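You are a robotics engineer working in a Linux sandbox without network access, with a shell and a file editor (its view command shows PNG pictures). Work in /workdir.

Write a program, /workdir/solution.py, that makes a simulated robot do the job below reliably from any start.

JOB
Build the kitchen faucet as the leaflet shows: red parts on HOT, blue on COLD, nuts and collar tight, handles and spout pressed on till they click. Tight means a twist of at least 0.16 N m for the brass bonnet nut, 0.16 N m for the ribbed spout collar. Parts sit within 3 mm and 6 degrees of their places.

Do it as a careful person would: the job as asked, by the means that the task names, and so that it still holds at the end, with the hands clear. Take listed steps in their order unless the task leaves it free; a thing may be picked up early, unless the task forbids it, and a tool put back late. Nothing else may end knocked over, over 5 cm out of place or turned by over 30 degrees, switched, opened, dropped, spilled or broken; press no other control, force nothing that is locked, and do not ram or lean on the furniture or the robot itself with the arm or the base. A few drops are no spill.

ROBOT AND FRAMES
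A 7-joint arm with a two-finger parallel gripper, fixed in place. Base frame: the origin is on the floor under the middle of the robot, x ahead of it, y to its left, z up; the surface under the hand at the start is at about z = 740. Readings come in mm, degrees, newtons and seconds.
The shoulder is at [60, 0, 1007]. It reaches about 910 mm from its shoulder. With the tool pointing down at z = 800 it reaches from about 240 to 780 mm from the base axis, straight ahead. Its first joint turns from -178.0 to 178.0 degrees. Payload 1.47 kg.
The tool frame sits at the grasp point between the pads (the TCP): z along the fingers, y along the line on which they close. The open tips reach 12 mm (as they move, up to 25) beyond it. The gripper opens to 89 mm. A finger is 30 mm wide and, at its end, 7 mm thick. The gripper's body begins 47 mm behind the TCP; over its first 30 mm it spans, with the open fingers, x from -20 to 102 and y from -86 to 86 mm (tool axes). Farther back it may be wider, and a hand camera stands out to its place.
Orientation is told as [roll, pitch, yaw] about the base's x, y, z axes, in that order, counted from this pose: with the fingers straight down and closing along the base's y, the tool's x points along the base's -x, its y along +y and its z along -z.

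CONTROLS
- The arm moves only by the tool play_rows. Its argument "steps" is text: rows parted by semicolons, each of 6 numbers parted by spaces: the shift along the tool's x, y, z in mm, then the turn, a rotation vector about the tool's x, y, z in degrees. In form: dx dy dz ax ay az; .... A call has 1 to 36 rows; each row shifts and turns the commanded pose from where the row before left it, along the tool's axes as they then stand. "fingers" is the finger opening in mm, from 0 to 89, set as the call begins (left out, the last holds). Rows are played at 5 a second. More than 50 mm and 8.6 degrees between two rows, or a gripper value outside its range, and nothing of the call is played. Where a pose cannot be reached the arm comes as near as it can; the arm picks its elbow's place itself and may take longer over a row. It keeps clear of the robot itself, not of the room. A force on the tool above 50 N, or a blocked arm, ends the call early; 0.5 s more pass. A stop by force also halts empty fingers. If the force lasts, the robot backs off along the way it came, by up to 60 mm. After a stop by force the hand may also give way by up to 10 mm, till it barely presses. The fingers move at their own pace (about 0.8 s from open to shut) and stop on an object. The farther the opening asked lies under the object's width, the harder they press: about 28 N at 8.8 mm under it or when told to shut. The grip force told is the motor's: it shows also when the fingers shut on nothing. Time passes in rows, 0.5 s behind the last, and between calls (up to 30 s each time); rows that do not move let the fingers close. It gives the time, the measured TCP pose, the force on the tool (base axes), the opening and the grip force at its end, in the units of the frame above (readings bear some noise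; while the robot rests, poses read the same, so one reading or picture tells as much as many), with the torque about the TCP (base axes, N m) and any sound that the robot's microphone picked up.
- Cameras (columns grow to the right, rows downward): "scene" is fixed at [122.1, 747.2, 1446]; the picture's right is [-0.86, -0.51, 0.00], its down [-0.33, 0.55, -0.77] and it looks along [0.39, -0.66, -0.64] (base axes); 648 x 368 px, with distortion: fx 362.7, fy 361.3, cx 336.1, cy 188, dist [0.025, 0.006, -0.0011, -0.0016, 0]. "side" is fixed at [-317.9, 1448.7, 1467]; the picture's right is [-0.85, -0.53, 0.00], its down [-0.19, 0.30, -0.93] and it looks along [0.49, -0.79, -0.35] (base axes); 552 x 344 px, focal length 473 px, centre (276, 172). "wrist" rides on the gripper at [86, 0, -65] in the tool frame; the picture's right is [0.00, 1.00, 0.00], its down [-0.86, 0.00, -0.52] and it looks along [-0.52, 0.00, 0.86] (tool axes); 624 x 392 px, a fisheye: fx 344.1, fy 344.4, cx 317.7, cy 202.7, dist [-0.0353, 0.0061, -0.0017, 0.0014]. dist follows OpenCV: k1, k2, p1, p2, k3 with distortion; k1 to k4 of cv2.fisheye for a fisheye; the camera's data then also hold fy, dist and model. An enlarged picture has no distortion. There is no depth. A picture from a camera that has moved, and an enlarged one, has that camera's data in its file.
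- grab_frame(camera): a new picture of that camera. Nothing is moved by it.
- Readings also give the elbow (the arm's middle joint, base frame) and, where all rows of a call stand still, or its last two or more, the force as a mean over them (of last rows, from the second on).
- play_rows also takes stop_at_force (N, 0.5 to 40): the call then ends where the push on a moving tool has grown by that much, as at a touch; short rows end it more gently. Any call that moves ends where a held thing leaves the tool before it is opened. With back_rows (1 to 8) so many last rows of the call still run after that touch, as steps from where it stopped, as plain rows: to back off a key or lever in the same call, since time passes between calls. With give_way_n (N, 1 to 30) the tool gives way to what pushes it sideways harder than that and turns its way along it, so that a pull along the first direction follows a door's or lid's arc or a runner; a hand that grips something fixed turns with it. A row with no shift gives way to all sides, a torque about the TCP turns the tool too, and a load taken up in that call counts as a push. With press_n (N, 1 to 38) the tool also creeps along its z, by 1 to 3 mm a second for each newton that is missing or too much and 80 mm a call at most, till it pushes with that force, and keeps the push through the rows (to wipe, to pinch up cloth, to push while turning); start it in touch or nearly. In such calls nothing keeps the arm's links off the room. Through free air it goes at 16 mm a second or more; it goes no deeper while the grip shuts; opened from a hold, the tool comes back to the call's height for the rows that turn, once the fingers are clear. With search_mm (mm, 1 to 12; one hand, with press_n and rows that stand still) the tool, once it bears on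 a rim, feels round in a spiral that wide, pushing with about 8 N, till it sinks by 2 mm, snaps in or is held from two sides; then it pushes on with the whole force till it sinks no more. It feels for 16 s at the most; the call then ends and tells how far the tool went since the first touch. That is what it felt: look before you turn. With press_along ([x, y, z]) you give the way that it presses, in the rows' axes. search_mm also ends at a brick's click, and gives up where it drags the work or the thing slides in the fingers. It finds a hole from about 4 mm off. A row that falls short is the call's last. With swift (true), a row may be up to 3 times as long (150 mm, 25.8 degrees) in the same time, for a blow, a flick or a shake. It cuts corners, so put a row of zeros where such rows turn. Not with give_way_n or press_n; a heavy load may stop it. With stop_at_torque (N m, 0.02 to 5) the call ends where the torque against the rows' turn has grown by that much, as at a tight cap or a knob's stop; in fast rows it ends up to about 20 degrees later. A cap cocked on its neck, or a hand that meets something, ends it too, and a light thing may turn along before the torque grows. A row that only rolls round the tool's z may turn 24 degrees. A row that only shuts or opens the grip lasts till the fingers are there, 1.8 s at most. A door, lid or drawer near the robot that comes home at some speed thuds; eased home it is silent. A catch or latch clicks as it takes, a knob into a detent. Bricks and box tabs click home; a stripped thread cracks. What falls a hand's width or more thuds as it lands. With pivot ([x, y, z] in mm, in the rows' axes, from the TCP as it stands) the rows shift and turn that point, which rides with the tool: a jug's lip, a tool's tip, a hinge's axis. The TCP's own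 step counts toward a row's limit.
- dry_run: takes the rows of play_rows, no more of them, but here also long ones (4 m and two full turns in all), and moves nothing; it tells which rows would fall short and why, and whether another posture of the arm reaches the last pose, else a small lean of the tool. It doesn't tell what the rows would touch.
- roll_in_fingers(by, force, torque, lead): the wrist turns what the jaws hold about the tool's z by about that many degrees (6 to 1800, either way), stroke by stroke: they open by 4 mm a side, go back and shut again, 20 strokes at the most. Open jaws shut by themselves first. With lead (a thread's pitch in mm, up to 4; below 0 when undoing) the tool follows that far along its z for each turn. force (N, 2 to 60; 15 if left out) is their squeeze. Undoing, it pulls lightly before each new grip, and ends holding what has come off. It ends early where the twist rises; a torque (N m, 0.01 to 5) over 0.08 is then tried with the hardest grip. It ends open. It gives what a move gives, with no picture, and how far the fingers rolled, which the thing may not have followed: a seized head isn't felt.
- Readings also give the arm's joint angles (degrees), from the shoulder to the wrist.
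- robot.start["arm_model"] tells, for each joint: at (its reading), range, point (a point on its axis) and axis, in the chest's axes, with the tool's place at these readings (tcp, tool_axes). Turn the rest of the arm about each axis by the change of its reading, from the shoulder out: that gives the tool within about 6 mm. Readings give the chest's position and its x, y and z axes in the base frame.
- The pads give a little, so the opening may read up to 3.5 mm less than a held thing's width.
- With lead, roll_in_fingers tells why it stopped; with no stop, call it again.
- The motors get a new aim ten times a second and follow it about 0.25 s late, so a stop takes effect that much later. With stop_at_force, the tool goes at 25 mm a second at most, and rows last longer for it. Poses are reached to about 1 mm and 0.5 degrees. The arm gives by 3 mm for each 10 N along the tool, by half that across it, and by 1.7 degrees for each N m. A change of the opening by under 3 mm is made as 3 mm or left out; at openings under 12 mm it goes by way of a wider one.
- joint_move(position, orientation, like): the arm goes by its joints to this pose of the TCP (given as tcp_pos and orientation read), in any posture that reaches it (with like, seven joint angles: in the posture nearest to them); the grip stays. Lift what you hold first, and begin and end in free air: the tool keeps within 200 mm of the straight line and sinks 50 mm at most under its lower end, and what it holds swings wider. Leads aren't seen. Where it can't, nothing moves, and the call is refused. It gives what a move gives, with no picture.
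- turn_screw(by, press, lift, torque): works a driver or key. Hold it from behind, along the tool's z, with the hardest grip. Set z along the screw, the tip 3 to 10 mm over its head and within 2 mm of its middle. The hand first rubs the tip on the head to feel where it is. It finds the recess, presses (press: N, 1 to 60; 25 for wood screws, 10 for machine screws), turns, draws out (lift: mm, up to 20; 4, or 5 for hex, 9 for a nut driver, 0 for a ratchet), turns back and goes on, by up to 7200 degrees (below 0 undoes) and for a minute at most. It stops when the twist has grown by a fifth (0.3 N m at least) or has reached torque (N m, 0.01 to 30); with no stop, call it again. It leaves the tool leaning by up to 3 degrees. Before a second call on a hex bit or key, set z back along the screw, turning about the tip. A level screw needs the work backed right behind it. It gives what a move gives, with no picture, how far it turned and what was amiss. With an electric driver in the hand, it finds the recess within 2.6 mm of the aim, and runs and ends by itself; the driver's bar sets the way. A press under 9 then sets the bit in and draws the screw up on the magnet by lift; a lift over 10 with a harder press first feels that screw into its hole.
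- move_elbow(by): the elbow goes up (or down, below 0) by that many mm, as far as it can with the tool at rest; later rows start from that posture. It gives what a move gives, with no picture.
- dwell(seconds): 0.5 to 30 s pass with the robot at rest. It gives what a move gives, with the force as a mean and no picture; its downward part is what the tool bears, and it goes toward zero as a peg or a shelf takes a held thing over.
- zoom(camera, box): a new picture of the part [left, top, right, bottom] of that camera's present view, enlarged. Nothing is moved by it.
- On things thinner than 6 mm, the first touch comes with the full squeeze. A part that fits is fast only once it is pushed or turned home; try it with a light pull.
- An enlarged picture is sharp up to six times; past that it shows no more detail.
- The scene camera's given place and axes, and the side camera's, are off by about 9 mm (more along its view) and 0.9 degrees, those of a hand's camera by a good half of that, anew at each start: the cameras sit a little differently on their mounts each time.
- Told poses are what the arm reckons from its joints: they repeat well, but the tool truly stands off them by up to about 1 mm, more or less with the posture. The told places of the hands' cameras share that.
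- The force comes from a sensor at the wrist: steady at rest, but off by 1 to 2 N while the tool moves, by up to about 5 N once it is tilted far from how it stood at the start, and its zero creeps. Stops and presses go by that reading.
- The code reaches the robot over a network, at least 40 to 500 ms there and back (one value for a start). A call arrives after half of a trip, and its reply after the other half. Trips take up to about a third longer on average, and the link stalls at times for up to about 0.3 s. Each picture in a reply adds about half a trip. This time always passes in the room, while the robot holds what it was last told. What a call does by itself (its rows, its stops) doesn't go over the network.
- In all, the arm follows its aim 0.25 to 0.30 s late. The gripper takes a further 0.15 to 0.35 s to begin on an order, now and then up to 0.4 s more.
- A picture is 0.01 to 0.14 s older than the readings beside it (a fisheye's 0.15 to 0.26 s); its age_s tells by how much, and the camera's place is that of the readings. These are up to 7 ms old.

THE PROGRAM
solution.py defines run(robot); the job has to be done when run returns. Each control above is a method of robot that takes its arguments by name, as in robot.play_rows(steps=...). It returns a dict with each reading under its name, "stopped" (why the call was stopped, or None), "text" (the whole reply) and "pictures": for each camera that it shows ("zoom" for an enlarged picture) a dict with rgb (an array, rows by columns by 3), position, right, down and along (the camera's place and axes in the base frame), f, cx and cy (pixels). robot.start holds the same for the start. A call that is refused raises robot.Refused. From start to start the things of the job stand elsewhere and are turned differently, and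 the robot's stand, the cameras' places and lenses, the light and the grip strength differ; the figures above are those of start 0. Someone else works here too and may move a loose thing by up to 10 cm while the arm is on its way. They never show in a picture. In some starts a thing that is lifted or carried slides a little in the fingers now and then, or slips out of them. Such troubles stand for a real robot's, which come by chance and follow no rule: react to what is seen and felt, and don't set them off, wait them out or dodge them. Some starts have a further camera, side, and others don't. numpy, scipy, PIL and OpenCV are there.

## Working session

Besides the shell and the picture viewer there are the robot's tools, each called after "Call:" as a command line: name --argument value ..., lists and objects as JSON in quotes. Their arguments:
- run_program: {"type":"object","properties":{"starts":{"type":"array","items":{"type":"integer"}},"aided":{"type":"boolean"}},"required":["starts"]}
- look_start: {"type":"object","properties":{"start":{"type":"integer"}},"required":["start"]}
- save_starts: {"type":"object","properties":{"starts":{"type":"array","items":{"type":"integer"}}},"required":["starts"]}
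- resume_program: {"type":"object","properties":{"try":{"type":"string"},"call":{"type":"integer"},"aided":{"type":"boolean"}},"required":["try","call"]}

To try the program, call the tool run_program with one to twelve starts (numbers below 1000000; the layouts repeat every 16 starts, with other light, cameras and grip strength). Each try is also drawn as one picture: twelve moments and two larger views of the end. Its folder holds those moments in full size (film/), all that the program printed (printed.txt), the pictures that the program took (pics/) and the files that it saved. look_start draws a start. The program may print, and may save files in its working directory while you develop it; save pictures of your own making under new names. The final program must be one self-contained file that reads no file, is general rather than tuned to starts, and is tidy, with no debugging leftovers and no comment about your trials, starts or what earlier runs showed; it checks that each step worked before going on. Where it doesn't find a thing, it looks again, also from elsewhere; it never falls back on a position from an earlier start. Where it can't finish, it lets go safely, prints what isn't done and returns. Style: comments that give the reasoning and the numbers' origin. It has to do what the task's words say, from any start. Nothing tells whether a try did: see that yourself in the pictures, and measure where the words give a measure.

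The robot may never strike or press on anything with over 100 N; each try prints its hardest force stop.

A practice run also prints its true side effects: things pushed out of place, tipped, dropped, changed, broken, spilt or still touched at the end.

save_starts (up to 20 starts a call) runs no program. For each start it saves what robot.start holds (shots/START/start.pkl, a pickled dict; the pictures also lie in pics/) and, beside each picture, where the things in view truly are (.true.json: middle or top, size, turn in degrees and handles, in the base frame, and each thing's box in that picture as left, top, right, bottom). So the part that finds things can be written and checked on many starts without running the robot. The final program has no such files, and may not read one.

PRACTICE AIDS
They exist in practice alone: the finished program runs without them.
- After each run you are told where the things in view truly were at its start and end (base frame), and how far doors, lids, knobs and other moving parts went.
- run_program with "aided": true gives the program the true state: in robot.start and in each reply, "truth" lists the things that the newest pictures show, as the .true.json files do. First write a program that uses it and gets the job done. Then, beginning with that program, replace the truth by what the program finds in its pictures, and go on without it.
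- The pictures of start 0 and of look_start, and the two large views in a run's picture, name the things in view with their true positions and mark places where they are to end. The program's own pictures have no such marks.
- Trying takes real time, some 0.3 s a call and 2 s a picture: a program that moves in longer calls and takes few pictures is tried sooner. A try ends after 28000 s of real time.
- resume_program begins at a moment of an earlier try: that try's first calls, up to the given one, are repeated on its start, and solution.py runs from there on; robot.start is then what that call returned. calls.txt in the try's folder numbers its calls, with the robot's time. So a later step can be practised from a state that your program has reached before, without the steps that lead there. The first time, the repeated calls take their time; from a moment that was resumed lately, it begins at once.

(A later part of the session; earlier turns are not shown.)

```bash
cd /workdir && cat dev/src/50_motion.py
```

```text
# ---------------------------------------------------------------- moving

LIGHT_TOUCH = 5.0       # N; safely over the 2 N by which the force is off while the tool moves
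HIGH_UP = 1170.0        # z of the TCP; the tips are then 140 mm over the leaflet, the tallest thing
OUT_OF_REACH = 'out of reach'


class Arm:
    """Plans and plays moves that keep the hand, the arm and what it holds off the known things."""

    def __init__(self, robot, obstacles):
        self.robot, self.obstacles = robot, obstacles
        self.reading = robot.start
        self.kinematics = Kinematics(robot.start)
        self.mount = np.zeros(6)
        self.lens_shift = np.zeros(2)       # of whole pictures against enlarged ones, in pixels
        self.lens = robot.start['pictures']['wrist']
        self.start = self.pose
        self.load = None        # (thing, its pose in the tool frame)
        self.asked_gap = self.gap
        self.clicks = 0
        self.stopped = None     # why the last call ended early

    @property
    def pose(self):
        return pose(self.reading['tcp_pos'], turn('xyz', self.reading['orientation']) @ TOLD_ZERO)

    @property
    def gap(self):
        return self.reading['finger_gap']

    @property
    def force(self):
        return np.array(self.reading['ft_force'])

    @property
    def twist(self):
        return self.reading['moment'][2]

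    def call(self, control, **arguments):
        try:
            self.reading = getattr(self.robot, control)(**arguments)
        except self.robot.Refused as refusal:
            raise Unreachable(f'{control} was refused: {refusal}') from refusal
        text = self.reading['text']
        self.clicks += bool(re.search(r'^heard:.*(snap|click)', text, re.MULTILINE))
        self.stopped = self.reading['stopped'] or (OUT_OF_REACH if OUT_OF_REACH in text else None)
        if self.load and self.gap < self.asked_gap + 2:     # the fingers have shut on nothing
            thing, hold = self.load
            self.load, thing.frame, thing.last_seen = None, None, (self.pose @ hold)[:3, 3]
            raise Trouble(f'the {thing} slipped out of the fingers')

    # Poses are interpolated round the shoulder, and the heading is counted from the line of
    # reach. So a move neither cuts through the robot nor winds the last joint past its end.

    def polar(self, frame):
        out = frame[:3, 3] - self.kinematics.shoulder
        heading, pitch, roll = Rotation.from_matrix(frame[:3, :3] @ FINGERS_DOWN).as_euler('ZYX', degrees=True)
        return np.array([length(out[:2]), bearing(out), frame[2, 3], wrap(heading - bearing(out)), -pitch, roll])

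    def from_polar(self, values):
        reach, azimuth, z, heading, pitch, roll = np.atleast_2d(values).T
        frames = np.tile(np.eye(4), (len(z), 1, 1))
        frames[:, :3, :3] = turn('ZYX', np.c_[azimuth + heading, -pitch, roll]) @ FINGERS_DOWN
        frames[:, :2, 3] = self.kinematics.shoulder[:2] + (reach * [np.cos(np.radians(azimuth)), np.sin(np.radians(azimuth))]).T
        frames[:, 2, 3] = z
        return frames

    def course(self, stops, step, angle):
        """Poses along some stops (polar), at most `step` mm and `angle` degrees apart."""
        values = []
        for a, b in zip(stops, stops[1:]):
            change = b - a
            way = length([change[0], math.radians(change[1]) * max(a[0], b[0]), change[2]])
            swing = length([change[1] + change[3], change[4], change[5]])
            values += list(np.linspace(a, b, math.ceil(max(way / step, swing / angle, 1e-9)) + 1)[1:])
        return self.from_polar(values)

    def room(self, frames, gap, solids, load=None, joints=None):
        """The least distance to the solids at each pose; of the forearm too if its joints are given."""
        frames, balls = np.asarray(frames), hand_balls(gap)
        if load is not None:
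            balls = np.vstack([balls, np.pad(carry(load[1], load[0].shape.skin), ((0, 0), (0, 1)))])
        points = balls[:, :3] @ frames[:, :3, :3].transpose(0, 2, 1) + frames[:, None, :3, 3]
        radii = balls[:, 3]
        if joints is not None:
            wrist, elbow, flange = joints[:, 5], joints[:, 3], frames[:, :3, 3] - 215 * frames[:, :3, 2]
            links = [wrist + share * (elbow - wrist) for share in np.linspace(0, 1, 8)] + [(wrist + flange) / 2]
            points, radii = np.concatenate([points, np.stack(links, 1)], 1), np.r_[radii, np.full(len(links), 62.0)]
        gaps = [solids.distance(some.reshape(-1, 3)).reshape(len(some), -1)
                for some in np.array_split(points, math.ceil(len(points) / 6))]
        return (np.vstack(gaps) - radii).min(1)

    def clearance(self, frames, gap, solids, load=None):
        """As room(), but -inf where the arm does not reach."""
        _, reached, joints = self.kinematics.solve(frames)
        result = np.full(len(frames), -np.inf)
        if reached.any():
            result[reached] = self.room(np.asarray(frames)[reached], gap, solids, load, joints[reached])
        return result

    def strain(self, frame):
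        """A cost for poses that fold the arm up tightly or wind its last joint far round."""
        out = (frame[:3, 3] - self.kinematics.shoulder)[:2]
        wrist = out - WRIST_LENGTH * frame[:2, 2]
        return 0.2 * max(0, 280 - wrist @ unit(out)) + 0.3 * max(0, abs(self.polar(frame)[3]) - 120)

    def routes(self, a, b):
        """Ways from a to b (polar), the simple and low ones first."""
        yield [a, b]
        lowest = min(a[2], b[2])
        for reach, height in sorted(itertools.product((900, 620, 520, 420), range(860, 1130, 40)),
                                    key=lambda item: item[1] - 0.3 * min(item[0], 700)):
            if height > lowest:
                over_a, over_b = (np.r_[min(p[0], reach), p[1], max(p[2], height), p[3:]] for p in (a, b))
                yield [a, over_a, over_b, b]
                yield [a, np.r_[a[:2], over_a[2:]], over_a, over_b, np.r_[b[:2], over_b[2:]], b]
                if max(abs(a[4]), abs(b[4])) > 25:      # a hand that leans far is set upright for the turn
                    yield [a, over_a, np.r_[over_a[:4], 0, 0], np.r_[over_b[:4], 0, 0], over_b, b]
        dice = np.random.default_rng(0)
        for _ in range(150):
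            vias = [p + dice.uniform((-200, -12, 0, -30, -20, 0), (60, 12, 260, 30, 20, 0)) for p in (a, b)]
            yield [a] + vias + [b]

    def route(self, goal, gap, anyhow=False):
        """The first way that keeps 25 mm of room, less only near ends that have less themselves.

        anyhow: whether or not the usual posture reaches it.
        """
        solids, start = self.obstacles(), self.pose
        at_ends = self.room([start, goal], gap, solids, self.load, self.kinematics.solve([start, goal])[2])
        for stops in self.routes(self.polar(start), self.polar(goal)):
            frames = self.course(stops, 15, 6)
            needed = np.minimum.reduce([np.full(len(frames), 25.0)] + [
                room - 2 + 0.1 * length(frames[:, :3, 3] - end[:3, 3]) for room, end in zip(at_ends, (start, goal))])
            if (self.room(frames[::4], gap, solids, self.load) >= needed[::4]).all():
                # The start itself may lie within the margin that plans keep from the joints' ends.
                away = (length(frames[:, :3, 3] - start[:3, 3]) > 50) & (not anyhow)
                rooms = self.clearance(frames, gap, solids, self.load)
                if not away.all():
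                    rooms[~away] = self.room(frames[~away], gap, solids, self.load)
                if (rooms >= needed - 4).all():
                    return stops
        raise Unreachable('no free way')

    def play(self, frames, **options):
        """Plays poses as rows. Returns why it was stopped, if it was."""
        for first in range(0, len(frames), 36):
            rows, last = [], self.pose if first == 0 else frames[first - 1]
            for frame in frames[first:first + 36]:
                step = inverse(last) @ frame
                rows.append(np.r_[step[:3, 3], Rotation.from_matrix(step[:3, :3]).as_rotvec(degrees=True)])
                last = frame
            self.call('play_rows', steps='; '.join(' '.join(f'{v:.3f}' for v in row) for row in rows), **options)
            if self.stopped:
                break
        return self.stopped

    def straight(self, goal, step=20.0, **options):
        start = self.pose
        way, angle = apart(start, goal)
        swing = Rotation.from_matrix(start[:3, :3].T @ goal[:3, :3]).as_rotvec()
        shares = np.linspace(0, 1, math.ceil(max(way / step, angle / 5, 1)) + 1)[1:]
        return self.play([pose(start[:3, 3] + share * (goal - start)[:3, 3],
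                               start[:3, :3] @ Rotation.from_rotvec(share * swing).as_matrix())
                          for share in shares], **options)

    def settle(self, goal, points=((0, 0, 0),), within=0.3):
        """Nudges the tool till some points that ride with it are at their places, seen from above.

        The joints stick, so a pose is first reached only to about 1 mm, but it is read to 0.1 mm.
        """
        for _ in range(10):
            now = self.pose
            offs = carry(goal, points) - carry(now, points)
            off = offs.mean(0)
            askew = apart(now, goal)[1] > 0.7 or length((offs - off)[:, :2]).max() > within
            if length(off * (1, 1, 0.4)) < within and not askew:
                return
            if self.straight(goal if askew else shifted(now, 0.8 * off), stop_at_force=LIGHT_TOUCH):
                return

    def roll(self, degrees, step=22.0, **options):
        """Turns about the fingers' axis, clockwise as the hand sees it. Returns why it was stopped, if it was."""
        rows = max(1, math.ceil(abs(degrees) / step))
        self.call('play_rows', steps='; '.join([f'0 0 0 0 0 {degrees / rows:.2f}'] * rows), **options)
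        return self.stopped

    def fingers(self, gap):
        self.asked_gap = float(gap)
        self.call('play_rows', steps='; '.join(['0 0 0 0 0 0'] * 3), fingers=self.asked_gap)

    def push(self, line, force, floor, enough=lambda: False):
        """Pushes straight down, along the plumb line of a pose, with up to `force`; then eases off.

        It ends early with the TCP at the height `floor`, or when enough() says so. Returns the
        lowest pose. The arm gives by about 0.6 mm for each newton and also drifts outward under
        load, which jams a close fit. So it goes in short steps, each back toward the line and
        away from any side load.
        """
        tare, line = self.force, line.copy()
        self.straight(shifted(line, (floor - line[2, 3]) * UP), step=5, stop_at_force=3)
        start, asked = self.pose, np.zeros(3)
        for _ in range(70):
            now, load = self.pose, self.force - tare
            trace_push(self, line, load)
            if load[2] > force - 1 or now[2, 3] < floor + 0.5 or enough():
                break
            side = load * (1, 1, 0) * (length(load[:2]) > 1)
            line = shifted(line, 0.04 * side)
            step = 0.9 * (line - now)[:3, 3] + 0.25 * side
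            step[2] = -np.clip((force - load[2]) / 2, 0.7, 2.5)
            asked += step
            if self.play([shifted(now, step)]):     # after a stop, the aim is where the tool is
                start, asked = self.pose, np.zeros(3)
        lowest = self.pose
        # A seventh of the aim's lead is taken up by the joints' friction.
        self.straight(shifted(lowest, 0.86 * ((lowest - start)[:3, 3] - asked)), step=6)
        return lowest

    def travel(self, goal, gap=None):
        """Goes to a pose by a free way, setting the fingers as it starts."""
        for attempt in range(3):
            arrived = self.follow(self.route(goal, max(self.gap, gap or 0)), gap)
            if arrived and (attempt or self.load or not self.wound_up()):
                if np.any(np.array(apart(self.pose, goal)) > (3, 1.5)):
                    self.straight(goal)
                return
            self.unwind(goal)
        raise Unreachable('the arm fell short')

    def follow(self, stops, gap=None):
        """Plays a route leg by leg. Returns whether the arm reached its end."""
        options = {} if gap is None else {'fingers': float(gap)}
        for leg in zip(stops, stops[1:]):
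            if np.abs(leg[1] - leg[0]).max() > 0.1 or leg[1] is stops[-1]:
                stopped = self.play(self.course(leg, 35, 8), **options)
                if stopped not in (None, OUT_OF_REACH):
                    raise Trouble(f'the move was stopped: {stopped}')
                self.raise_elbow()
                if stopped:
                    return False
        return True

    def withdraw(self, rise):
        """Backs the hand away from what it has let go, upward or along itself, whichever has more room."""
        start, solids = self.pose, self.obstacles()
        ways = [UP, unit(UP - start[:3, 2]), -start[:3, 2]]
        ends = [[shifted(start, share * rise * way) for share in (0.1, 0.2, 0.4, 0.7, 1)] for way in ways]
        rooms = [min(4, self.clearance(frames, self.gap, solids).min()) for frames in ends]
        if self.straight(ends[int(np.argmax(rooms))][-1], stop_at_force=10):
            raise Trouble('the hand is caught')

    def raise_elbow(self):
        """The arm lets its elbow drift aside and down; the plans count on it being on top."""
        planned, _, joints = self.kinematics.solve([self.pose])
        off = joints[0, 3] - self.reading['elbow']
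        trace_posture(self, planned[0], off)
        if length(off) > 50 and off[2] > 3:
            self.call('move_elbow', by=float(off[2] + 8))

    def wound_up(self):
        """With the upper arm upright, joints 1 and 3 lie in line and may wind up against each other."""
        angles = self.reading['joint angles']
        return abs(angles[2]) > 75 or angles[5] < 0

    def unwind(self, goal):
        """Goes high up to where the upper arm stands upright. From there the joints unwind with little swing.

        The unwinding ends a little farther out, where the postures differ.
        """
        reaches = np.arange(380, 560, 5)
        leans = self.kinematics.solve(self.from_polar([(reach, 0, HIGH_UP, 0, 0, 0) for reach in reaches]))[0][:, 1]
        reach = reaches[np.abs(leans).argmin()]
        here, there = ((place[1], HIGH_UP, np.clip(place[3], -140, 140), 0, 0) for place in map(self.polar, (self.pose, goal)))
        with contextlib.suppress(Unreachable):      # with a joint at its end, the arm may not get that far
            self.follow(self.route(self.from_polar([reach, *here])[0], self.gap, anyhow=True))
        trace('unwind', np.round(self.reading['joint angles']), self.reading['clock'])
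        for angles in self.joint_route(self.kinematics.solve(self.from_polar([reach + 30, *there]))[0][0]):
            self.take_posture(angles)

    def joint_route(self, end):
        """Postures that lead to `end` with 50 mm of room, or as much as there is at the start."""
        start, solids, dice = np.array(self.reading['joint angles']), self.obstacles(), np.random.default_rng(0)
        for attempt in range(400):
            via = np.clip(dice.uniform(np.minimum(start, end) - 20, np.maximum(start, end) + 20), *(self.kinematics.limits + (5, -5)).T)
            stops = [start, via, end] if attempt else [start, end]
            postures = np.vstack([np.linspace(a, b, 25) for a, b in zip(stops, stops[1:])])
            rotations, places, joints, _ = self.kinematics.forward(np.radians(postures))
            rooms = self.room([pose(*both) for both in zip(places, rotations)], self.gap, solids, self.load, joints)
            # The hand is also kept well away from the robot's own shoulder.
            if rooms.min() > min(50, rooms[0] - 3) and length(places - self.kinematics.shoulder).min() > 280:
                return stops[1:]
        raise Unreachable('the arm cannot unwind')

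    def take_posture(self, angles):
        """Turns all joints evenly to these angles. A move that swings the tool far aside is refused, so it is halved."""
        start = np.array(self.reading['joint angles'])
        rotations, places = self.kinematics.forward(np.radians([angles]))[:2]
        told = Rotation.from_matrix(rotations[0] @ TOLD_ZERO).as_euler('xyz', degrees=True)
        try:
            self.call('joint_move', position=places[0].tolist(), orientation=told.tolist(), like=angles.tolist())
        except Unreachable:
            if np.abs(angles - start).max() < 30:
                raise
            self.take_posture((start + angles) / 2)
            if np.abs(angles - self.reading['joint angles']).max() > 0.75 * np.abs(angles - start).max():
                raise
            self.take_posture(angles)

    def look(self, points=None):
        """A wrist picture; enlarged round some points if they are given."""
        self.call('dwell', seconds=0.5)         # a picture is up to 0.26 s old
        if points is None:
            picture = self.robot.grab_frame(camera='wrist')['pictures']['wrist']
        else:
            whole = self.expected_view()
            pixels = whole.project(np.reshape(points, (-1, 3)))
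            middle = np.clip((pixels.min(0) + pixels.max(0)) / 2, 52, whole.size - 52)
            half = max(52, np.ptp(pixels, axis=0).max() / 2 + 4)        # 52: six times, the sharpest
            box = np.r_[np.maximum(middle - half, 0), np.minimum(middle + half, whole.size)]
            picture = self.robot.zoom(camera='wrist', box=[int(v) for v in box])['pictures']['zoom']
        return View(picture, self.pose, self.gap, self.mount, self.lens_shift)

    def expected_view(self):
        """The camera as it stands now, for working out where things will show."""
        view = View(self.lens, self.start, self.gap, self.mount)
        view.told = self.pose @ inverse(self.start) @ view.told
        view.set_mount(self.mount)
        return view

    def viewpoints(self, target, distances, cost, blocks=(), gap=89.0):
        """The free and reachable poses that see the target, by rising cost(heading, pitch, way to the eye)."""
        azimuth, options = bearing(target - self.kinematics.shoulder), []
        for heading, pitch, aim, distance in itertools.product(spread(150, 30), range(-15, 61, 15), (0, -15), distances):
            axes = tool_axes(azimuth + heading, pitch)
            back = -axes @ turn('y', -CAMERA_PITCH - aim)[:, 2]
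            eye = target + distance * back
            frame = pose(eye - axes @ CAMERA_PLACE, axes)
            price = cost(heading, pitch, back) + 0.2 * abs(aim) + 0.1 * abs(distance - distances[0]) + self.strain(frame)
            options.append((price, eye, frame))
        options.sort(key=lambda option: option[0])
        solids, screens = self.obstacles(), Solids(blocks) if len(blocks) else None
        for first in range(0, len(options), 40):
            batch = options[first:first + 40]
            for (_, eye, frame), room in zip(batch, self.clearance([option[2] for option in batch], gap, solids)):
                if room > 20 and not (screens and screens.hide(target + lattice((-15, 15), (-15, 15)), eye).any()):
                    yield frame


def seen_from(way):
    """Cost of a viewpoint: its angle from the wanted way to the eye, and a little for a turned wrist."""
    return lambda heading, pitch, back: math.degrees(math.acos(min(1, back @ way))) + 0.08 * abs(heading)
```

```bash
cd /workdir && cat dev/src/60_bench.py
```

```text
# ---------------------------------------------------------------- knowing the bench

LOOSE_KINDS = ('plate', 'cartridge', 'nut', 'collar', 'bell', 'handle')


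class Bench:
    """What stands where, and the looking that finds it out."""

    def __init__(self, robot):
        self.arm = Arm(robot, self.solids)
        self.things = []
        self.level = NOMINAL_BENCH
        self.deck = self.hot_side = None
        self.holder = Thing('holder')
        self.mapped = False

    def blocks(self, without=()):
        held = self.arm.load and self.arm.load[0]
        blocks = [] if self.deck is None else placed(self.deck.frame, NEXT_WORKPLACE)
        return blocks + [b for thing in self.things for b in thing.blocks if thing is not held and thing not in without]

    def solids(self, without=()):
        # Until the tall things are mapped, all is taken to be as tall as the leaflet. After
        # that the bench is set 6 mm low, so that tips meant to be near it do not count as a hit.
        top = self.level + (-6 if self.mapped else SHAPES['leaflet'].height)
        return Solids(self.blocks(without) + [MAST, block((0, 0, top - 500), (3000, 3000, 500))])

    def go_to_see(self, target, distances, cost, blocks=()):
        """Moves the camera to where it sees a point; False if there is no such place."""
        for frame in itertools.islice(self.arm.viewpoints(target, distances, cost, blocks), 3):
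            with contextlib.suppress(Unreachable):
                self.arm.travel(frame, 89)
                return True
        return False

    def look_at(self, thing, frame, margin):
        """An enlarged picture of a thing; of the long plate only the part near the hand."""
        points = carry(frame, thing.shape.skin)
        near = length((points - self.arm.pose[:3, 3])[:, :2]) < 95
        if thing.kind == 'plate' and near.mean() > 0.4 and self.arm.pose[2, 3] < frame[2, 3] + 150:
            points = points[near]
        return self.arm.look(points + lattice((-margin, margin), (-margin, margin))[:, None])

    def find_deck(self):
        """Sweeps round the robot from high up until the deck shows."""
        arm = self.arm
        here = arm.polar(arm.pose)[1]
        arm.straight(pose(arm.from_polar([400, here, 1130, 0, 0, 0])[0, :3, 3], arm.pose[:3, :3]))
        arm.take_posture(arm.kinematics.solve(arm.from_polar([400, here, 1130, 0, 22, 0]))[0][0])
        for reach, pitch, first in ((400, 22, 0), (430, 36, 20), (340, 5, 0)):
            for azimuth in first + np.array([0, 40, -40, 80, -80]):
                arm.travel(arm.from_polar([reach, azimuth, 1130, 0, pitch, 0])[0], 89)
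                score, frame, side = spot_deck(arm.look())
                if score > 0.35 and self.calibrate(frame):
                    self.hot_side = side
                    return
        raise Missing('the deck was not found')

    def calibrate(self, frame):
        """Fits the deck's pose and the camera's mount together, from views turned and tilted against each other."""
        arm, shape, views, whole = self.arm, SHAPES['deck'], [], []
        mount, leeway = np.zeros(6), (20, 20, 20, 0, 0, 5)
        for wanted_heading, wanted_pitch in ((0, 30), (0, 0), (60, 45), (120, 15), (0, 60), (-60, 15), (-120, 0)):
            target = carry(frame, (-20, 0, 15))
            if not self.go_to_see(target, (300, 350, 400), lambda heading, pitch, back:
                                  0.5 * abs(heading - wanted_heading) + abs(pitch - wanted_pitch)):
                continue
            view = arm.look(carry(frame, lattice((-75, 30), (-140, 140), (0, 35))))
            views.append(view)
            # Each view is first matched by itself, since the mount's error may shift it by 15 mm.
            own, _ = search(shape, [view], turned(frame, spread(2, 1)),
                            lattice(spread(16, 2), spread(16, 2), spread(12, 4)), grain=2.5)
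            own, _ = fit(shape, [view], own, (5, 5, 8, 1, 1, 2), reaches=(2.5, 1.5, 1))
            if agreement(shape, [view], own, lattice())[0] < 0.35:
                views.pop()
                if not views:
                    return False
                continue
            view.matched = view.project(carry(own, shape.points))
            frame, mount = join_views(views, frame, mount)
            arm.mount = mount
            if len(views) % 2:
                whole.append(arm.look())
        if len(views) >= 4:
            frame, arm.mount = fit(shape, views, frame, leeway, reaches=(1.2, 0.8), mount=mount)
        if len(views) < 4 or agreement(shape, views, frame, lattice())[0] < 0.4:
            arm.mount = np.zeros(6)
            return False
        shifts = []
        for view in whole:
            view.set_mount(arm.mount)
            own = match(Thing('deck'), frame, [view], (), 5)
            shifts.append(view.project(own[:3, 3]) - view.project(frame[:3, 3]))
        arm.lens_shift = np.median(shifts, 0)
        trace('lens', np.array(shifts).ravel())
        self.deck = Thing('deck', frame)
        self.things = [self.deck]
        self.level = frame[2, 3] - DECK_HEIGHT
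        return True

    def calibrate_closely(self):
        """Refits the deck and the mount from just over the pipes.

        From afar, a fifth of a degree in the arm's reckoning already puts them over 1 mm off.
        Seen with the hand turned different ways, a pipe is found relative to the fingers' axis.
        """
        arm, frame, shape, views = self.arm, self.deck.frame, self.deck.shape, []
        for side, heading, pitch, height in ((1, -120, 0, 45), (1, 0, 0, 35), (1, 120, 0, 45), (0, 90, 0, 90), (0, 0, 30, 40),
                                             (0, 0, -25, 50), (-1, 120, 0, 45), (-1, 0, 0, 35), (-1, -120, 0, 45)):
            top = carry(frame, (0, side * VALVE_SPACING, MIDDLE_TOP))
            axes = tool_axes(bearing(top - arm.kinematics.shoulder) + heading, pitch)
            goal = pose(top - height * axes[:, 2], axes)
            if arm.clearance([goal], 89, self.solids())[0] > 6:
                arm.travel(goal, 89)
                views.append(arm.look(carry(frame, lattice((-60, 20), side * VALVE_SPACING + np.array((-25, 25)), (0, 35)))))
        blocks = self.blocks([self.deck])
        better, _ = search(shape, views, [frame], lattice(spread(4, 0.5), spread(4, 0.5)), blocks)
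        # The deck's height is kept: from straight above, it cannot be told from the camera's.
        better, mount = fit(shape, views, better, (3, 3, 0, 0, 0, 1), blocks, (1.5, 0.9, 0.6, 0.4), mount=arm.mount)
        trace('close calibration', len(views), (better - frame)[:3, 3], mount - arm.mount, mount, agreement(shape, views, better, lattice(), blocks, 0.4))
        if len(views) < 4 or agreement(shape, views, better, lattice(), blocks)[0] < 0.3:
            return
        arm.mount = mount
        for thing in self.things:       # all was seen from afar, with much the same error
            if thing.frame is not None:
                thing.frame = better @ inverse(frame) @ thing.frame

    def tour(self, stations, distances=(390, 440, 500, 560)):
        """Whole pictures of some spots (x, y), each from a given lean and side; all in the deck's frame."""
        views = []
        for x, y, lean, side in stations:
            target = carry(self.deck.frame, (x, y, -DECK_HEIGHT))
            way = self.deck.frame[:3, :3] @ turn('z', side) @ turn('y', lean) @ UP
            if self.go_to_see(target, distances, seen_from(way)):
                views.append(self.arm.look())
        return views

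    def survey(self, parts):
        """Maps the fixtures, then the loose parts."""
        leaflet, holder, spout = Thing('leaflet'), self.holder, next(p for p in parts if p.kind == 'spout')
        self.things += [leaflet, holder] + parts
        views = []
        for stations in TOURS:
            views += self.tour(stations)
            self.identify([thing for thing in (leaflet, holder) if thing.frame is None], views)
            if holder.frame is not None and spout.frame is None:
                self.find_spout(spout, views)
            self.mapped = all(thing.frame is not None for thing in (leaflet, holder, spout))
            self.identify([part for part in parts if part.frame is None and part is not spout], views)
            if not self.lost():
                return
        raise Missing('not found: ' + ', '.join(map(str, self.lost())))

    def lost(self):
        return [thing for thing in self.things if thing.frame is None]

    def loose(self):
        """The parts that stand on the bench at known places."""
        held = self.arm.load and self.arm.load[0]
        return [thing for thing in self.things if thing.kind in LOOSE_KINDS and thing.frame is not None
                and not thing.mounted and thing is not held]

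    def lose(self, thing):
        thing.frame, thing.last_seen, thing.mounted = None, thing.middle, False

    def take_stock(self, views, things):
        """Strikes off the map those things whose places the pictures show empty."""
        for thing in things:
            blocks = self.blocks([thing])
            clear = [view for view in views if length(view.eye - thing.middle) < 450 and
                     len(view.edges(thing.shape, thing.frame, blocks)[0]) > 0.6 * len(thing.shape.points)]
            if clear and not thing.fallen and merit(thing, match(thing, thing.frame, clear, blocks, 3), clear, blocks) < 0.7:
                trace('gone', thing)
                self.lose(thing)

    def seek(self):
        """Looks for the things that were moved or dropped: round where they were last, then all over."""
        views = []
        for stations, distances in self.search_plan():
            views += self.tour(stations, distances)
            self.take_stock(views, self.loose())
            for thing in self.lost():
                if thing.kind == 'spout':
                    self.find_spout(thing, views)
            self.identify([thing for thing in self.lost() if thing.kind != 'spout'], views, anyhow=True)
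            if not self.lost():
                return
        raise Missing('not found: ' + ', '.join(map(str, self.lost())))

    def search_plan(self):
        places = [carry(inverse(self.deck.frame), thing.last_seen)[:2] for thing in self.lost()]
        for x, y in places:
            yield ((x, y, 0, 0), (x, y, 35, 180)), (300, 350, 400, 460)
            yield ((x, y, 30, 90), (x, y, 30, 270)), (300, 350, 400, 460)
        for stations in TOURS:
            yield stations, (390, 440, 500, 560)

    def chart(self, views):
        return Chart(shifted(self.deck.frame, -DECK_HEIGHT * UP), 360, 540, views, self.blocks())

    def identify(self, wanted, views, anyhow=False):
        """Gives each wanted thing the best match in the pictures that no other thing explains.

        Where no match is good enough, the likely ones get a close look.
        anyhow: the things may have fallen over, which only a close look can tell.
        """
        if not views:
            return
        chart, blocks, matches = self.chart(views), self.blocks(), []
        for thing in {str(thing): thing for thing in wanted}.values():
            toppled = anyhow and thing.kind in FALLEN
            for rank, frame in enumerate(self.candidates(thing, chart, toppled)):
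                if toppled or not self.taken(thing, frame):
                    frame = match(thing, frame, views, blocks, 40 if thing.kind == 'leaflet' else 4)
                    score = merit(thing, frame, views, blocks)
                    if toppled:
                        score = min(0.8 + 0.05 * (score - rank) if thing.colour else score, 0.99)
                    matches.append((score, str(thing), frame))
            if toppled and not thing.colour:
                matches += [(0.98 - length(frame[:2, 3] - thing.last_seen[:2]) / 1000, str(thing), frame)
                            for frame in self.unexplained(chart)]
        for score, name, frame in sorted(matches, key=lambda item: -item[0]):
            thing = next((thing for thing in wanted if str(thing) == name and thing.frame is None), None)
            if thing is None or score < 0.6 or self.gap_to(frame) < 0:
                continue
            if score < 1 and thing.kind in LOOSE_KINDS:
                frame, score = self.check_closely(thing, frame, anyhow and thing.kind in FALLEN)
            if score > 1 and not self.taken(thing, frame, 8 if anyhow else 2):     # a falling part may push another aside
                thing.frame = frame

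    def gap_to(self, frame):
        """From a place on the bench to the nearest known thing."""
        return Solids(self.blocks()).distance(carry(frame, [8 * UP]))[0]

    def unexplained(self, chart):
        """Rough frames of what stands out on the bench and is not on the map."""
        ends = np.array([BENCH_FRONT, BENCH_END]) + 10
        return [frame for frame in chart.by_contrast()
                if self.gap_to(frame) > 12 and ((inverse(self.deck.frame) @ frame)[:2, 3] > ends).all()]

    def check_closely(self, thing, frame, toppled):
        """Matches a thing in enlarged pictures. Returns its pose and the match's merit.

        From above, the two ends of a part on its side look alike. So one that may have toppled is seen from two sides.
        """
        blocks, reach, views = self.blocks(), 16 if toppled or thing.colour else 6, []
        middle = carry(frame, thing.shape.middle)
        sides = bearing(self.arm.kinematics.shoulder - middle) + np.array([45, -45])
        for way in [turn('z', side) @ turn('y', 35) @ UP for side in sides] if toppled else [UP]:
            if self.go_to_see(middle, (300, 350, 400, 460), seen_from(way), blocks):
                views.append(self.look_at(thing, frame, 2 * reach))
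        if not views:
            return frame, 0.0
        frame, score = self.match_loose(thing, frame, views, reach, toppled)
        trace('checked', thing, views[-1].number, frame[:2, 3], round(lean_of(frame)), round(score, 2))
        return frame, score

    def match_loose(self, thing, frame, views, reach, toppled):
        """A loose thing's pose near a rough one, standing or else toppled, and the match's merit."""
        blocks, lying = self.blocks([thing]), rest_of(frame) == LYING
        place = upright(*carry(frame, thing.shape.middle)[:2], self.level, bearing(frame[:3, 2]) if lying else 0)
        frames = [match(thing, frame if rest_of(frame) == STANDING else place, views, blocks, reach)]
        if toppled:
            frames += match_fallen(thing, place, views, blocks, reach, spread(24, 6) if lying else range(0, 360, 6))
        scores = [agreement(thing.shape, views, frame, lattice(), blocks, 0.5)[0] for frame in frames]
        trace('   rests', np.array(scores))
        if toppled and thing.shape.mouth:       # either way up it shows much the same edges, but for the rim of its bore
            scores[-1] *= 0.75 + 0.5 * agreement(thing.shape.mouth, views, frames[-1], lattice(), blocks, 0.5)[0]
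        frame = frames[int(np.argmax(scores)) if toppled and max(scores) > LEAST_TOPPLED[thing.kind] else 0]
        return frame, merit(thing, frame, views, blocks)

    def candidates(self, thing, chart, toppled):
        if thing.colour:        # its paint is about 34 mm up when it stands, and 14 when it lies
            return chart.by_colour(thing.colour, 24 if toppled else 34, 5)
        if thing.kind == 'leaflet':     # it faces the worker, as the deck's labels do
            behind = inverse(self.deck.frame)
            return [frame for frame in chart.by_edges(thing.shape, 30, spread(40, 1.25)) if (behind @ frame)[0, 3] > 0][:8]
        if thing.kind == 'holder':      # it is screwed to the bench, square to the deck
            return chart.by_edges(thing.shape, 4, (0, 90, 180, 270))
        return chart.by_edges(thing.shape, 5)

    def taken(self, thing, frame, depth=2.0):
        """Whether a known thing is in that place, or would be cut into so deep."""
        gaps = Solids(self.blocks([thing])).distance(carry(frame, np.vstack([thing.shape.middle, thing.shape.skin])))
        return gaps[0] < 0 or gaps.min() < -depth

    def find_spout(self, spout, views):
        """It stands in the holder's hole, free to swivel, and leans toward its mouth."""
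        blocks = self.blocks([self.holder])
        frames = [frame @ pose(axes=turn('y', 2)) for frame in turned(self.holder.frame, np.arange(0, 360, 2))]
        frame, _ = search(spout.shape, views, frames, lattice(), blocks, 2.5)
        frame, _ = fit(spout.shape, views, frame, (0.5, 0.5, 0, 0.3, 0.3, 4), blocks, (3, 2, 1))
        if merit(spout, frame, views, blocks) > 1:
            spout.frame = frame


def join_views(views, frame, mount):
    """The deck's pose and the mount that best explain where each view shows the deck."""
    points = SHAPES['deck'].points

    def misses(values):
        now = carry(frame @ upright(*values[:4]), points[::8])
        for view in views:
            view.set_mount(values[4:])
        return np.concatenate([values[4:] / MOUNT_LEEWAY] + [(view.project(now) - view.matched[::8]).ravel() for view in views])

    values = least_squares(misses, np.r_[np.zeros(4), mount], loss='soft_l1', f_scale=2).x
    misses(values)
    return frame @ upright(*values[:4]), values[4:]


# Stations for Bench.tour. The first tour looks down all round the deck and under its front
# edge; the others are for what that one missed, from other places and sides.
TOURS = (((-140, 280, 0, 0), (-80, 0, 30, 180), (-140, -280, 0, 0), (130, -330, 0, 0), (130, 0, 0, 0), (130, 300, 0, 0)),
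         ((0, 250, 30, 120), (-80, 100, 40, 150), (-80, -100, 40, 210), (0, -220, 30, 240), (100, -100, 20, 270), (100, 100, 20, 90)),
         ((250, 420, 15, 180), (-220, 420, 0, 0), (-230, 0, 0, 0), (-220, -420, 0, 0), (250, -420, 15, 180), (0, 0, 55, 180)))
```

```bash
cd /workdir && cat dev/src/70_grips.py; cat dev/hooks.py
```

```text
# ---------------------------------------------------------------- choosing a grip

class Grip:
    """One way to take a thing. hold: the tool's pose in the thing's frame."""

    def __init__(self, cost, width, point, heading, pitch, aside=0.0, spare=14.0, depth=None):
        """point: where the pads' lowest corner is to be; aside: how far off their middle the thing is held.

        With a depth, the point instead lies between the pads, that far behind their tips.
        """
        self.pitch, self.width, self.opening = pitch, width, width + spare
        # Fingers straight down slip least; a narrow opening or the pad's edge leave less room for error.
        self.cost = cost + abs(wrap(pitch, 180)) + 2 * abs(aside) + 2 * max(0, 14 - spare)
        sine, axes = math.sin(math.radians(pitch)), tool_axes(heading, pitch)
        if depth is None:
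            # A tilted pad meets the thing near its low corner, so that as much of it as can be bears.
            across, depth = -10.5 * math.sin(math.radians(2 * pitch)), 0
            point = point + (15 * abs(sine) + across * sine) * UP + aside * turn('z', heading)[:, 0]
        else:
            across = -aside
        self.hold = pose(point - axes @ (across, 0, tip_reach(width) - depth), axes)
        self.way = self.reach = None        # the way out to free air, and its length
        self.rough = False                  # the thing may swivel or tumble as the fingers shut


PITCHES = (0, 10, -10, 20, -20, 30, -30, 40, -40, 50, 60)
ALL_ROUND = range(0, 360, 15)
BETWEEN_KNOBS, ALONG_KNOBS = np.arange(45, 360, 90), np.arange(0, 360, 90)      # of a handle


def family(cost, width, point, headings, asides=(0,), pitches=PITCHES, spares=(14, 8), depth=None):
    return [Grip(cost, width, point, *rest, depth) for rest in itertools.product(headings, pitches, asides, spares)]


def on_gooseneck(x):
    return np.array([x, 0, SPOUT_STEM + math.sqrt(x * (2 * SPOUT_BEND - x))])


@functools.cache
def righting_grips(kind, rest):
    """For a fallen part. The hand leans one way to take it and the other way to set it down.

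    That turns it by a quarter turn, so a part that is upside down is first laid on its side.
    Near the bench the hand can lean by 70 degrees with its camera on top, and by 40 the other way.
    """
    slants = np.array([30, -30, 40, -40, 50, -50, 60, -60, 70, -70, 89, -89])
    if kind == 'cartridge':
        return [grip for z in (24, 27) for grip in family(z, 20, z * UP, (0, 180), (-10, 10), slants[2:], depth=6)]
    if kind == 'handle' and rest == LYING:
        return [grip for depth in (14, 10) for width, headings in ((45, BETWEEN_KNOBS), (58, ALONG_KNOBS))
                for grip in family(-3 * depth, width, HANDLE_HUB, headings, pitches=slants, depth=depth)]
    # The nut lies on a flat, so it is taken by its corners. Only the pads' corners reach it, or the handle's foot.
    width, z, asides, depth, headings = {'nut': (39, 7.5, (10,), 4, np.arange(30, 360, 60)),
                                         'handle': (24, 8, (10,), 6, BETWEEN_KNOBS),
                                         'collar': (38, 15, (0, 5), 7, range(0, 360, 30)),
                                         'bell': (50, 14, (-5, 0, 5), 7, range(0, 360, 30))}[kind]
    slants, straight, deep = (np.array([-30, 55, 60, 70]), 89, 13) if rest == LYING else (np.array([150, 235, 240, 250]), 180, 5.5)
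    return (family(0, width, z * UP, headings, asides, slants, (14,), depth)
            + family(90, width, z * UP, headings, (0,), (straight,), (14,), deep))


def rough_grips(thing, level):
    """The last resort for a part that has fallen into a corner: across all of it, from whichever side has room."""
    under, grips = pose((*thing.middle[:2], level)), []
    body = carry(inverse(under) @ thing.frame, thing.shape.skin)
    for heading in ALL_ROUND:
        along, across, _ = (body @ turn('z', heading)).T
        width, middle = np.ptp(across), (across.min() + across.max()) / 2
        # The tips reach farther as they shut, and must still clear the bench then.
        point = turn('z', heading) @ (0, middle, 1.5 + tip_reach(0) - tip_reach(width))
        grips += family(400 + width, width, point, (heading,), spread(20 if np.ptp(along) > 56 else 10, 10), PITCHES + (70,), (8,))
    for grip in grips:
        grip.hold, grip.rough = inverse(thing.frame) @ under @ grip.hold, True
    return grips


@functools.cache
def grips_for(kind):
    """Deep grips cost least, since a thing may slide down between the pads by 15 mm and more."""
    if kind == 'plate':
        return [grip for x in spread(30, 15) for grip in family(0.5 * abs(x), 56, (x, 0, 1.5), (0, 180), pitches=PITCHES[:5])]
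    if kind == 'spout':
        # Best by its bend, over its centre of mass at x = 36: held by the stem, it swings far round if it slips.
        return (family(0, 18, on_gooseneck(36), (0, 180), pitches=PITCHES[:7], spares=(24,), depth=26)
                + family(15, 18, on_gooseneck(24), (0, 180), pitches=PITCHES[:7], spares=(24,), depth=26)
                + family(70, 18, (4, 0, SPOUT_STEM), (0, 180), pitches=PITCHES[:7], spares=(24,))
                + family(40, 18, (0, 0, 100), ALL_ROUND, (7,), (45, 60, 75), (24,)))
    if kind == 'cartridge':     # by its neck; all below that goes into the pipe
        return family(0, 16, (0, 0, 29), ALL_ROUND, spread(10, 5))
    if kind == 'nut':           # by its flats, or less well a little askew
        flats = np.arange(0, 360, 60)
        return (family(0, 34, (0, 0, 1.5), flats, spread(10, 5))
                + family(30, 35.5, (0, 0, 1.5), np.r_[flats - 12, flats + 12], spread(10, 5), spares=(11,)))
    if kind == 'handle':        # with two knobs on the two edges of each pad, else by the ends of two knobs
        between, along = BETWEEN_KNOBS, ALONG_KNOBS
        return (family(0, 45, HANDLE_HUB, between, pitches=PITCHES[:5], depth=17)
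                + family(20, 45, HANDLE_HUB, between, pitches=PITCHES[:1], depth=7)
                + family(20, 45, HANDLE_HUB, between, pitches=PITCHES[1:3], depth=10)
                + family(20, 58, HANDLE_HUB, along, spread(5, 5), depth=15)
                + family(45, 58, HANDLE_HUB, along, spread(5, 5), depth=7)
                + family(45, 58, HANDLE_HUB, np.r_[along - 12, along + 12], spread(5, 5), depth=15)
                + family(70, 58, HANDLE_HUB, np.r_[along - 12, along + 12], spread(5, 5), PITCHES[:5], depth=7)
                + family(100, 58, HANDLE_HUB, np.r_[along - 12, along, along + 12], spread(10, 5), PITCHES[:3], depth=4.5))
    width = {'collar': 38, 'bell': 50}[kind]
    return (family(0, width, (0, 0, 2.5), ALL_ROUND, spread(10, 5))
            + family(30, width, (0, 0, 16), ALL_ROUND, spread(10, 5), spares=(8,)))


def grips_on_pipe(kind):
    """For turning and pushing a handle or the spout: from straight above, over its axis.

    The spout is taken so deep that the palm is 4 mm over its bend. The pads slide at about
    25 N, and then the palm pushes on.
    """
    if kind == 'spout':
        return family(0, 18, (4, 0, SPOUT_STEM - 18), (0, 180), pitches=(0,), spares=(24,))
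    return [grip for grip in grips_for(kind) if grip.cost == 0]


def hook_for(heading, pitch):
    """The shut fingers, leaning, with their low corner 7 mm deep in the plate's middle hole.

    At that depth the corner is about 16 by 14 mm across, in a hole of 29 mm.
    """
    hook, axes = Grip(0, 0, (0, 0, 0), heading, pitch, spare=0), tool_axes(heading, pitch)
    middle = 7 / math.tan(math.radians(2 * pitch))      # of that section, from the corner
    hook.hold = pose(5 * UP - middle * turn('z', heading)[:, 0] - axes @ (-15, 0, tip_reach(0)), axes)
    return hook

# ---- dev hooks
import pickle as _pk, time as _tm
_N=[0]
_look=Arm.look
def _look2(self,*a,**k):
    v=_look(self,*a,**k); _N[0]+=1
    d={k:getattr(v,k) for k in ('told','focal','centre','fisheye','tool')}
    d.update(gap=self.gap,mount=self.mount.copy(),png=cv2.imencode('.png',v.rgb)[1],load=self.load and (self.load[0].kind,self.load[0].colour,self.load[1]),
             things=[(t.kind,t.colour,t.frame,t.mounted) for t in _JOB[0].things])
    _pk.dump(d,open('view%03d.pkl'%_N[0],'wb')); v.number=_N[0]
    return v
Arm.look=_look2
_call=Arm.call
_STD=('clock','tcp_pos','orientation','ft_force','moment','finger_gap','finger_force','joint angles','elbow','chest position','chest axes',"joints allow a turn about the tool's z of",'stops so far','mean force')
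def _extra(r): return [l[:200] for l in r['text'].split('\n') if l.split(':')[0] not in _STD and 'as much as was asked' not in l and 'amount asked' not in l]
def _call2(self,control,**k):
    try: _call(self,control,**k)
    finally:
        if _extra(self.reading) and control not in ('move_elbow','joint_move'): show(self,control)
Arm.call=_call2
_LOG=open('log.txt','w',buffering=1)
def trace(*a):
    if not (a[0]=='grip' and a[-1] is None): print(*a,file=_LOG)
_print=print
def print(*a,**k):
    _print(*a,**k)
    if 'file' not in k: _print('!!',*a,file=_LOG)
def show(arm,tag=''):
    r=arm.reading
    trace('  ##',tag,r['clock'],r['tcp_pos'],r['orientation'],'F',r['ft_force'],'M',r['moment'],'gap',r['finger_gap'],_extra(r) or '')
np.set_printoptions(precision=2,suppress=True,linewidth=200)
class Counting:
    def __init__(s,robot,n=0): s._r=robot; s.n=n; s.start=robot.start; s.Refused=robot.Refused
    def __getattr__(s,k):
        f=getattr(s._r,k)
        def g(**a):
            r=f(**a); s.n+=1; return r
        return g
_JOB=[None]; _REF=[np.zeros(3)]; _T0=_tm.time()
def make_job(robot):
    _JOB[0]=Job(Counting(robot)); return _JOB[0]
def trace_line(b,part):
    a=b.arm; _REF[0]=carry(inverse(b.deck.frame),(a.pose@a.load[1])[:3,3] if a.load else a.pose[:3,3]-(tip_reach(0)+part.shape.height)*UP)-carry(inverse(b.deck.frame),a.pose[:3,3])-(0,part.post,0)
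def trace_push(a,line,load):
    D=_JOB[0].deck.frame
    trace('      p',np.round(carry(inverse(D),a.pose[:3,3])+_REF[0],1),np.round(D[:3,:3].T@load,1),round(apart(a.pose,line)[1],1))
def trace_found(view,found): view.found=found
def trace_hold(thing,view,frame,was,m):
    pads=view.tool@pose((0,0,tip_reach(view.gap)-10)); move=inverse(pads)@frame@inverse(was)@pads
    trace('  in hand',thing,view.number,round(m,2),np.array([f[0] for f in view.found]),move[:3,3],Rotation.from_matrix(move[:3,:3]).as_rotvec(degrees=True))
def trace_fail(b):
    import traceback; trace('   ',' < '.join(f.name for f in traceback.extract_tb(__import__('sys').exc_info()[2])[::-1])); show(b.arm,'at failure')
def trace_ck(b,name):
    a=b.arm; r,o=a.robot,a.obstacles; a.robot=a.obstacles=None; sh=b.axis_shifts; b.axis_shifts=dict(sh); rd=a.reading; a.reading=None
    class P(_pk.Pickler):
        def persistent_id(s,x): return ('shape',[k for k,v in SHAPES.items() if v is x][0]) if isinstance(x,Shape) else ('cls',x.__name__) if x in (Job,Arm,Thing,Kinematics) else None
    P.persistent_id=lambda s,x:(('shape',[k for k,v in SHAPES.items() if v is x][0]) if isinstance(x,Shape) else ('cls',x.__name__) if isinstance(x,type) and x.__name__ in ('Job','Arm','Thing','Kinematics') else None)
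    P(open('ck_%s.pkl'%name,'wb')).dump((b,r.n,_N[0]))
    a.robot,a.obstacles,b.axis_shifts,a.reading=r,o,sh,rd
    trace('CK',name,'call',r.n,'t',rd['clock'],'real',round(_tm.time()-_T0))
def restore(robot,path):
    class U(_pk.Unpickler):
        def persistent_load(s,p): return SHAPES[p[1]] if p[0]=='shape' else globals()[p[1]]
    b,n,_N[0]=U(open(path,'rb')).load(); a=b.arm; a.robot=Counting(robot,n); a.obstacles=b.solids
    a.reading=robot.start if 'tcp_pos' in robot.start else a.robot.dwell(seconds=.5)
    sh=collections.defaultdict(lambda:np.zeros(3)); sh.update(b.axis_shifts); b.axis_shifts=sh; _JOB[0]=b
    return b
def trace_posture(a,planned,off):
    d=np.array(a.reading['joint angles'])-planned
    if np.abs(d).max()>30: trace('      q',np.round(planned).astype(int),np.round(d).astype(int),round(length(off)))
_grasp=Hand.grasp; _ml=Hand.measure_load; _W=[None]
def _grasp2(self,thing,grip):
    _W[0]=(self.arm.force,np.array(self.arm.reading['moment'])); _grasp(self,thing,grip)
def _ml2(self):
    r=_ml(self); a=self.arm
    if a.load and a.load[0].kind=='spout' and _W[0]:
        R=(a.pose@a.load[1])[:3,:3]; trace('  weight',R.T@(a.force-_W[0][0]),1000*R.T@(a.reading['moment']-_W[0][1]),'tcp',inverse(a.load[1])[:3,3]); _W[0]=None
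    return r
Hand.grasp=_grasp2; Hand.measure_load=_ml2
```

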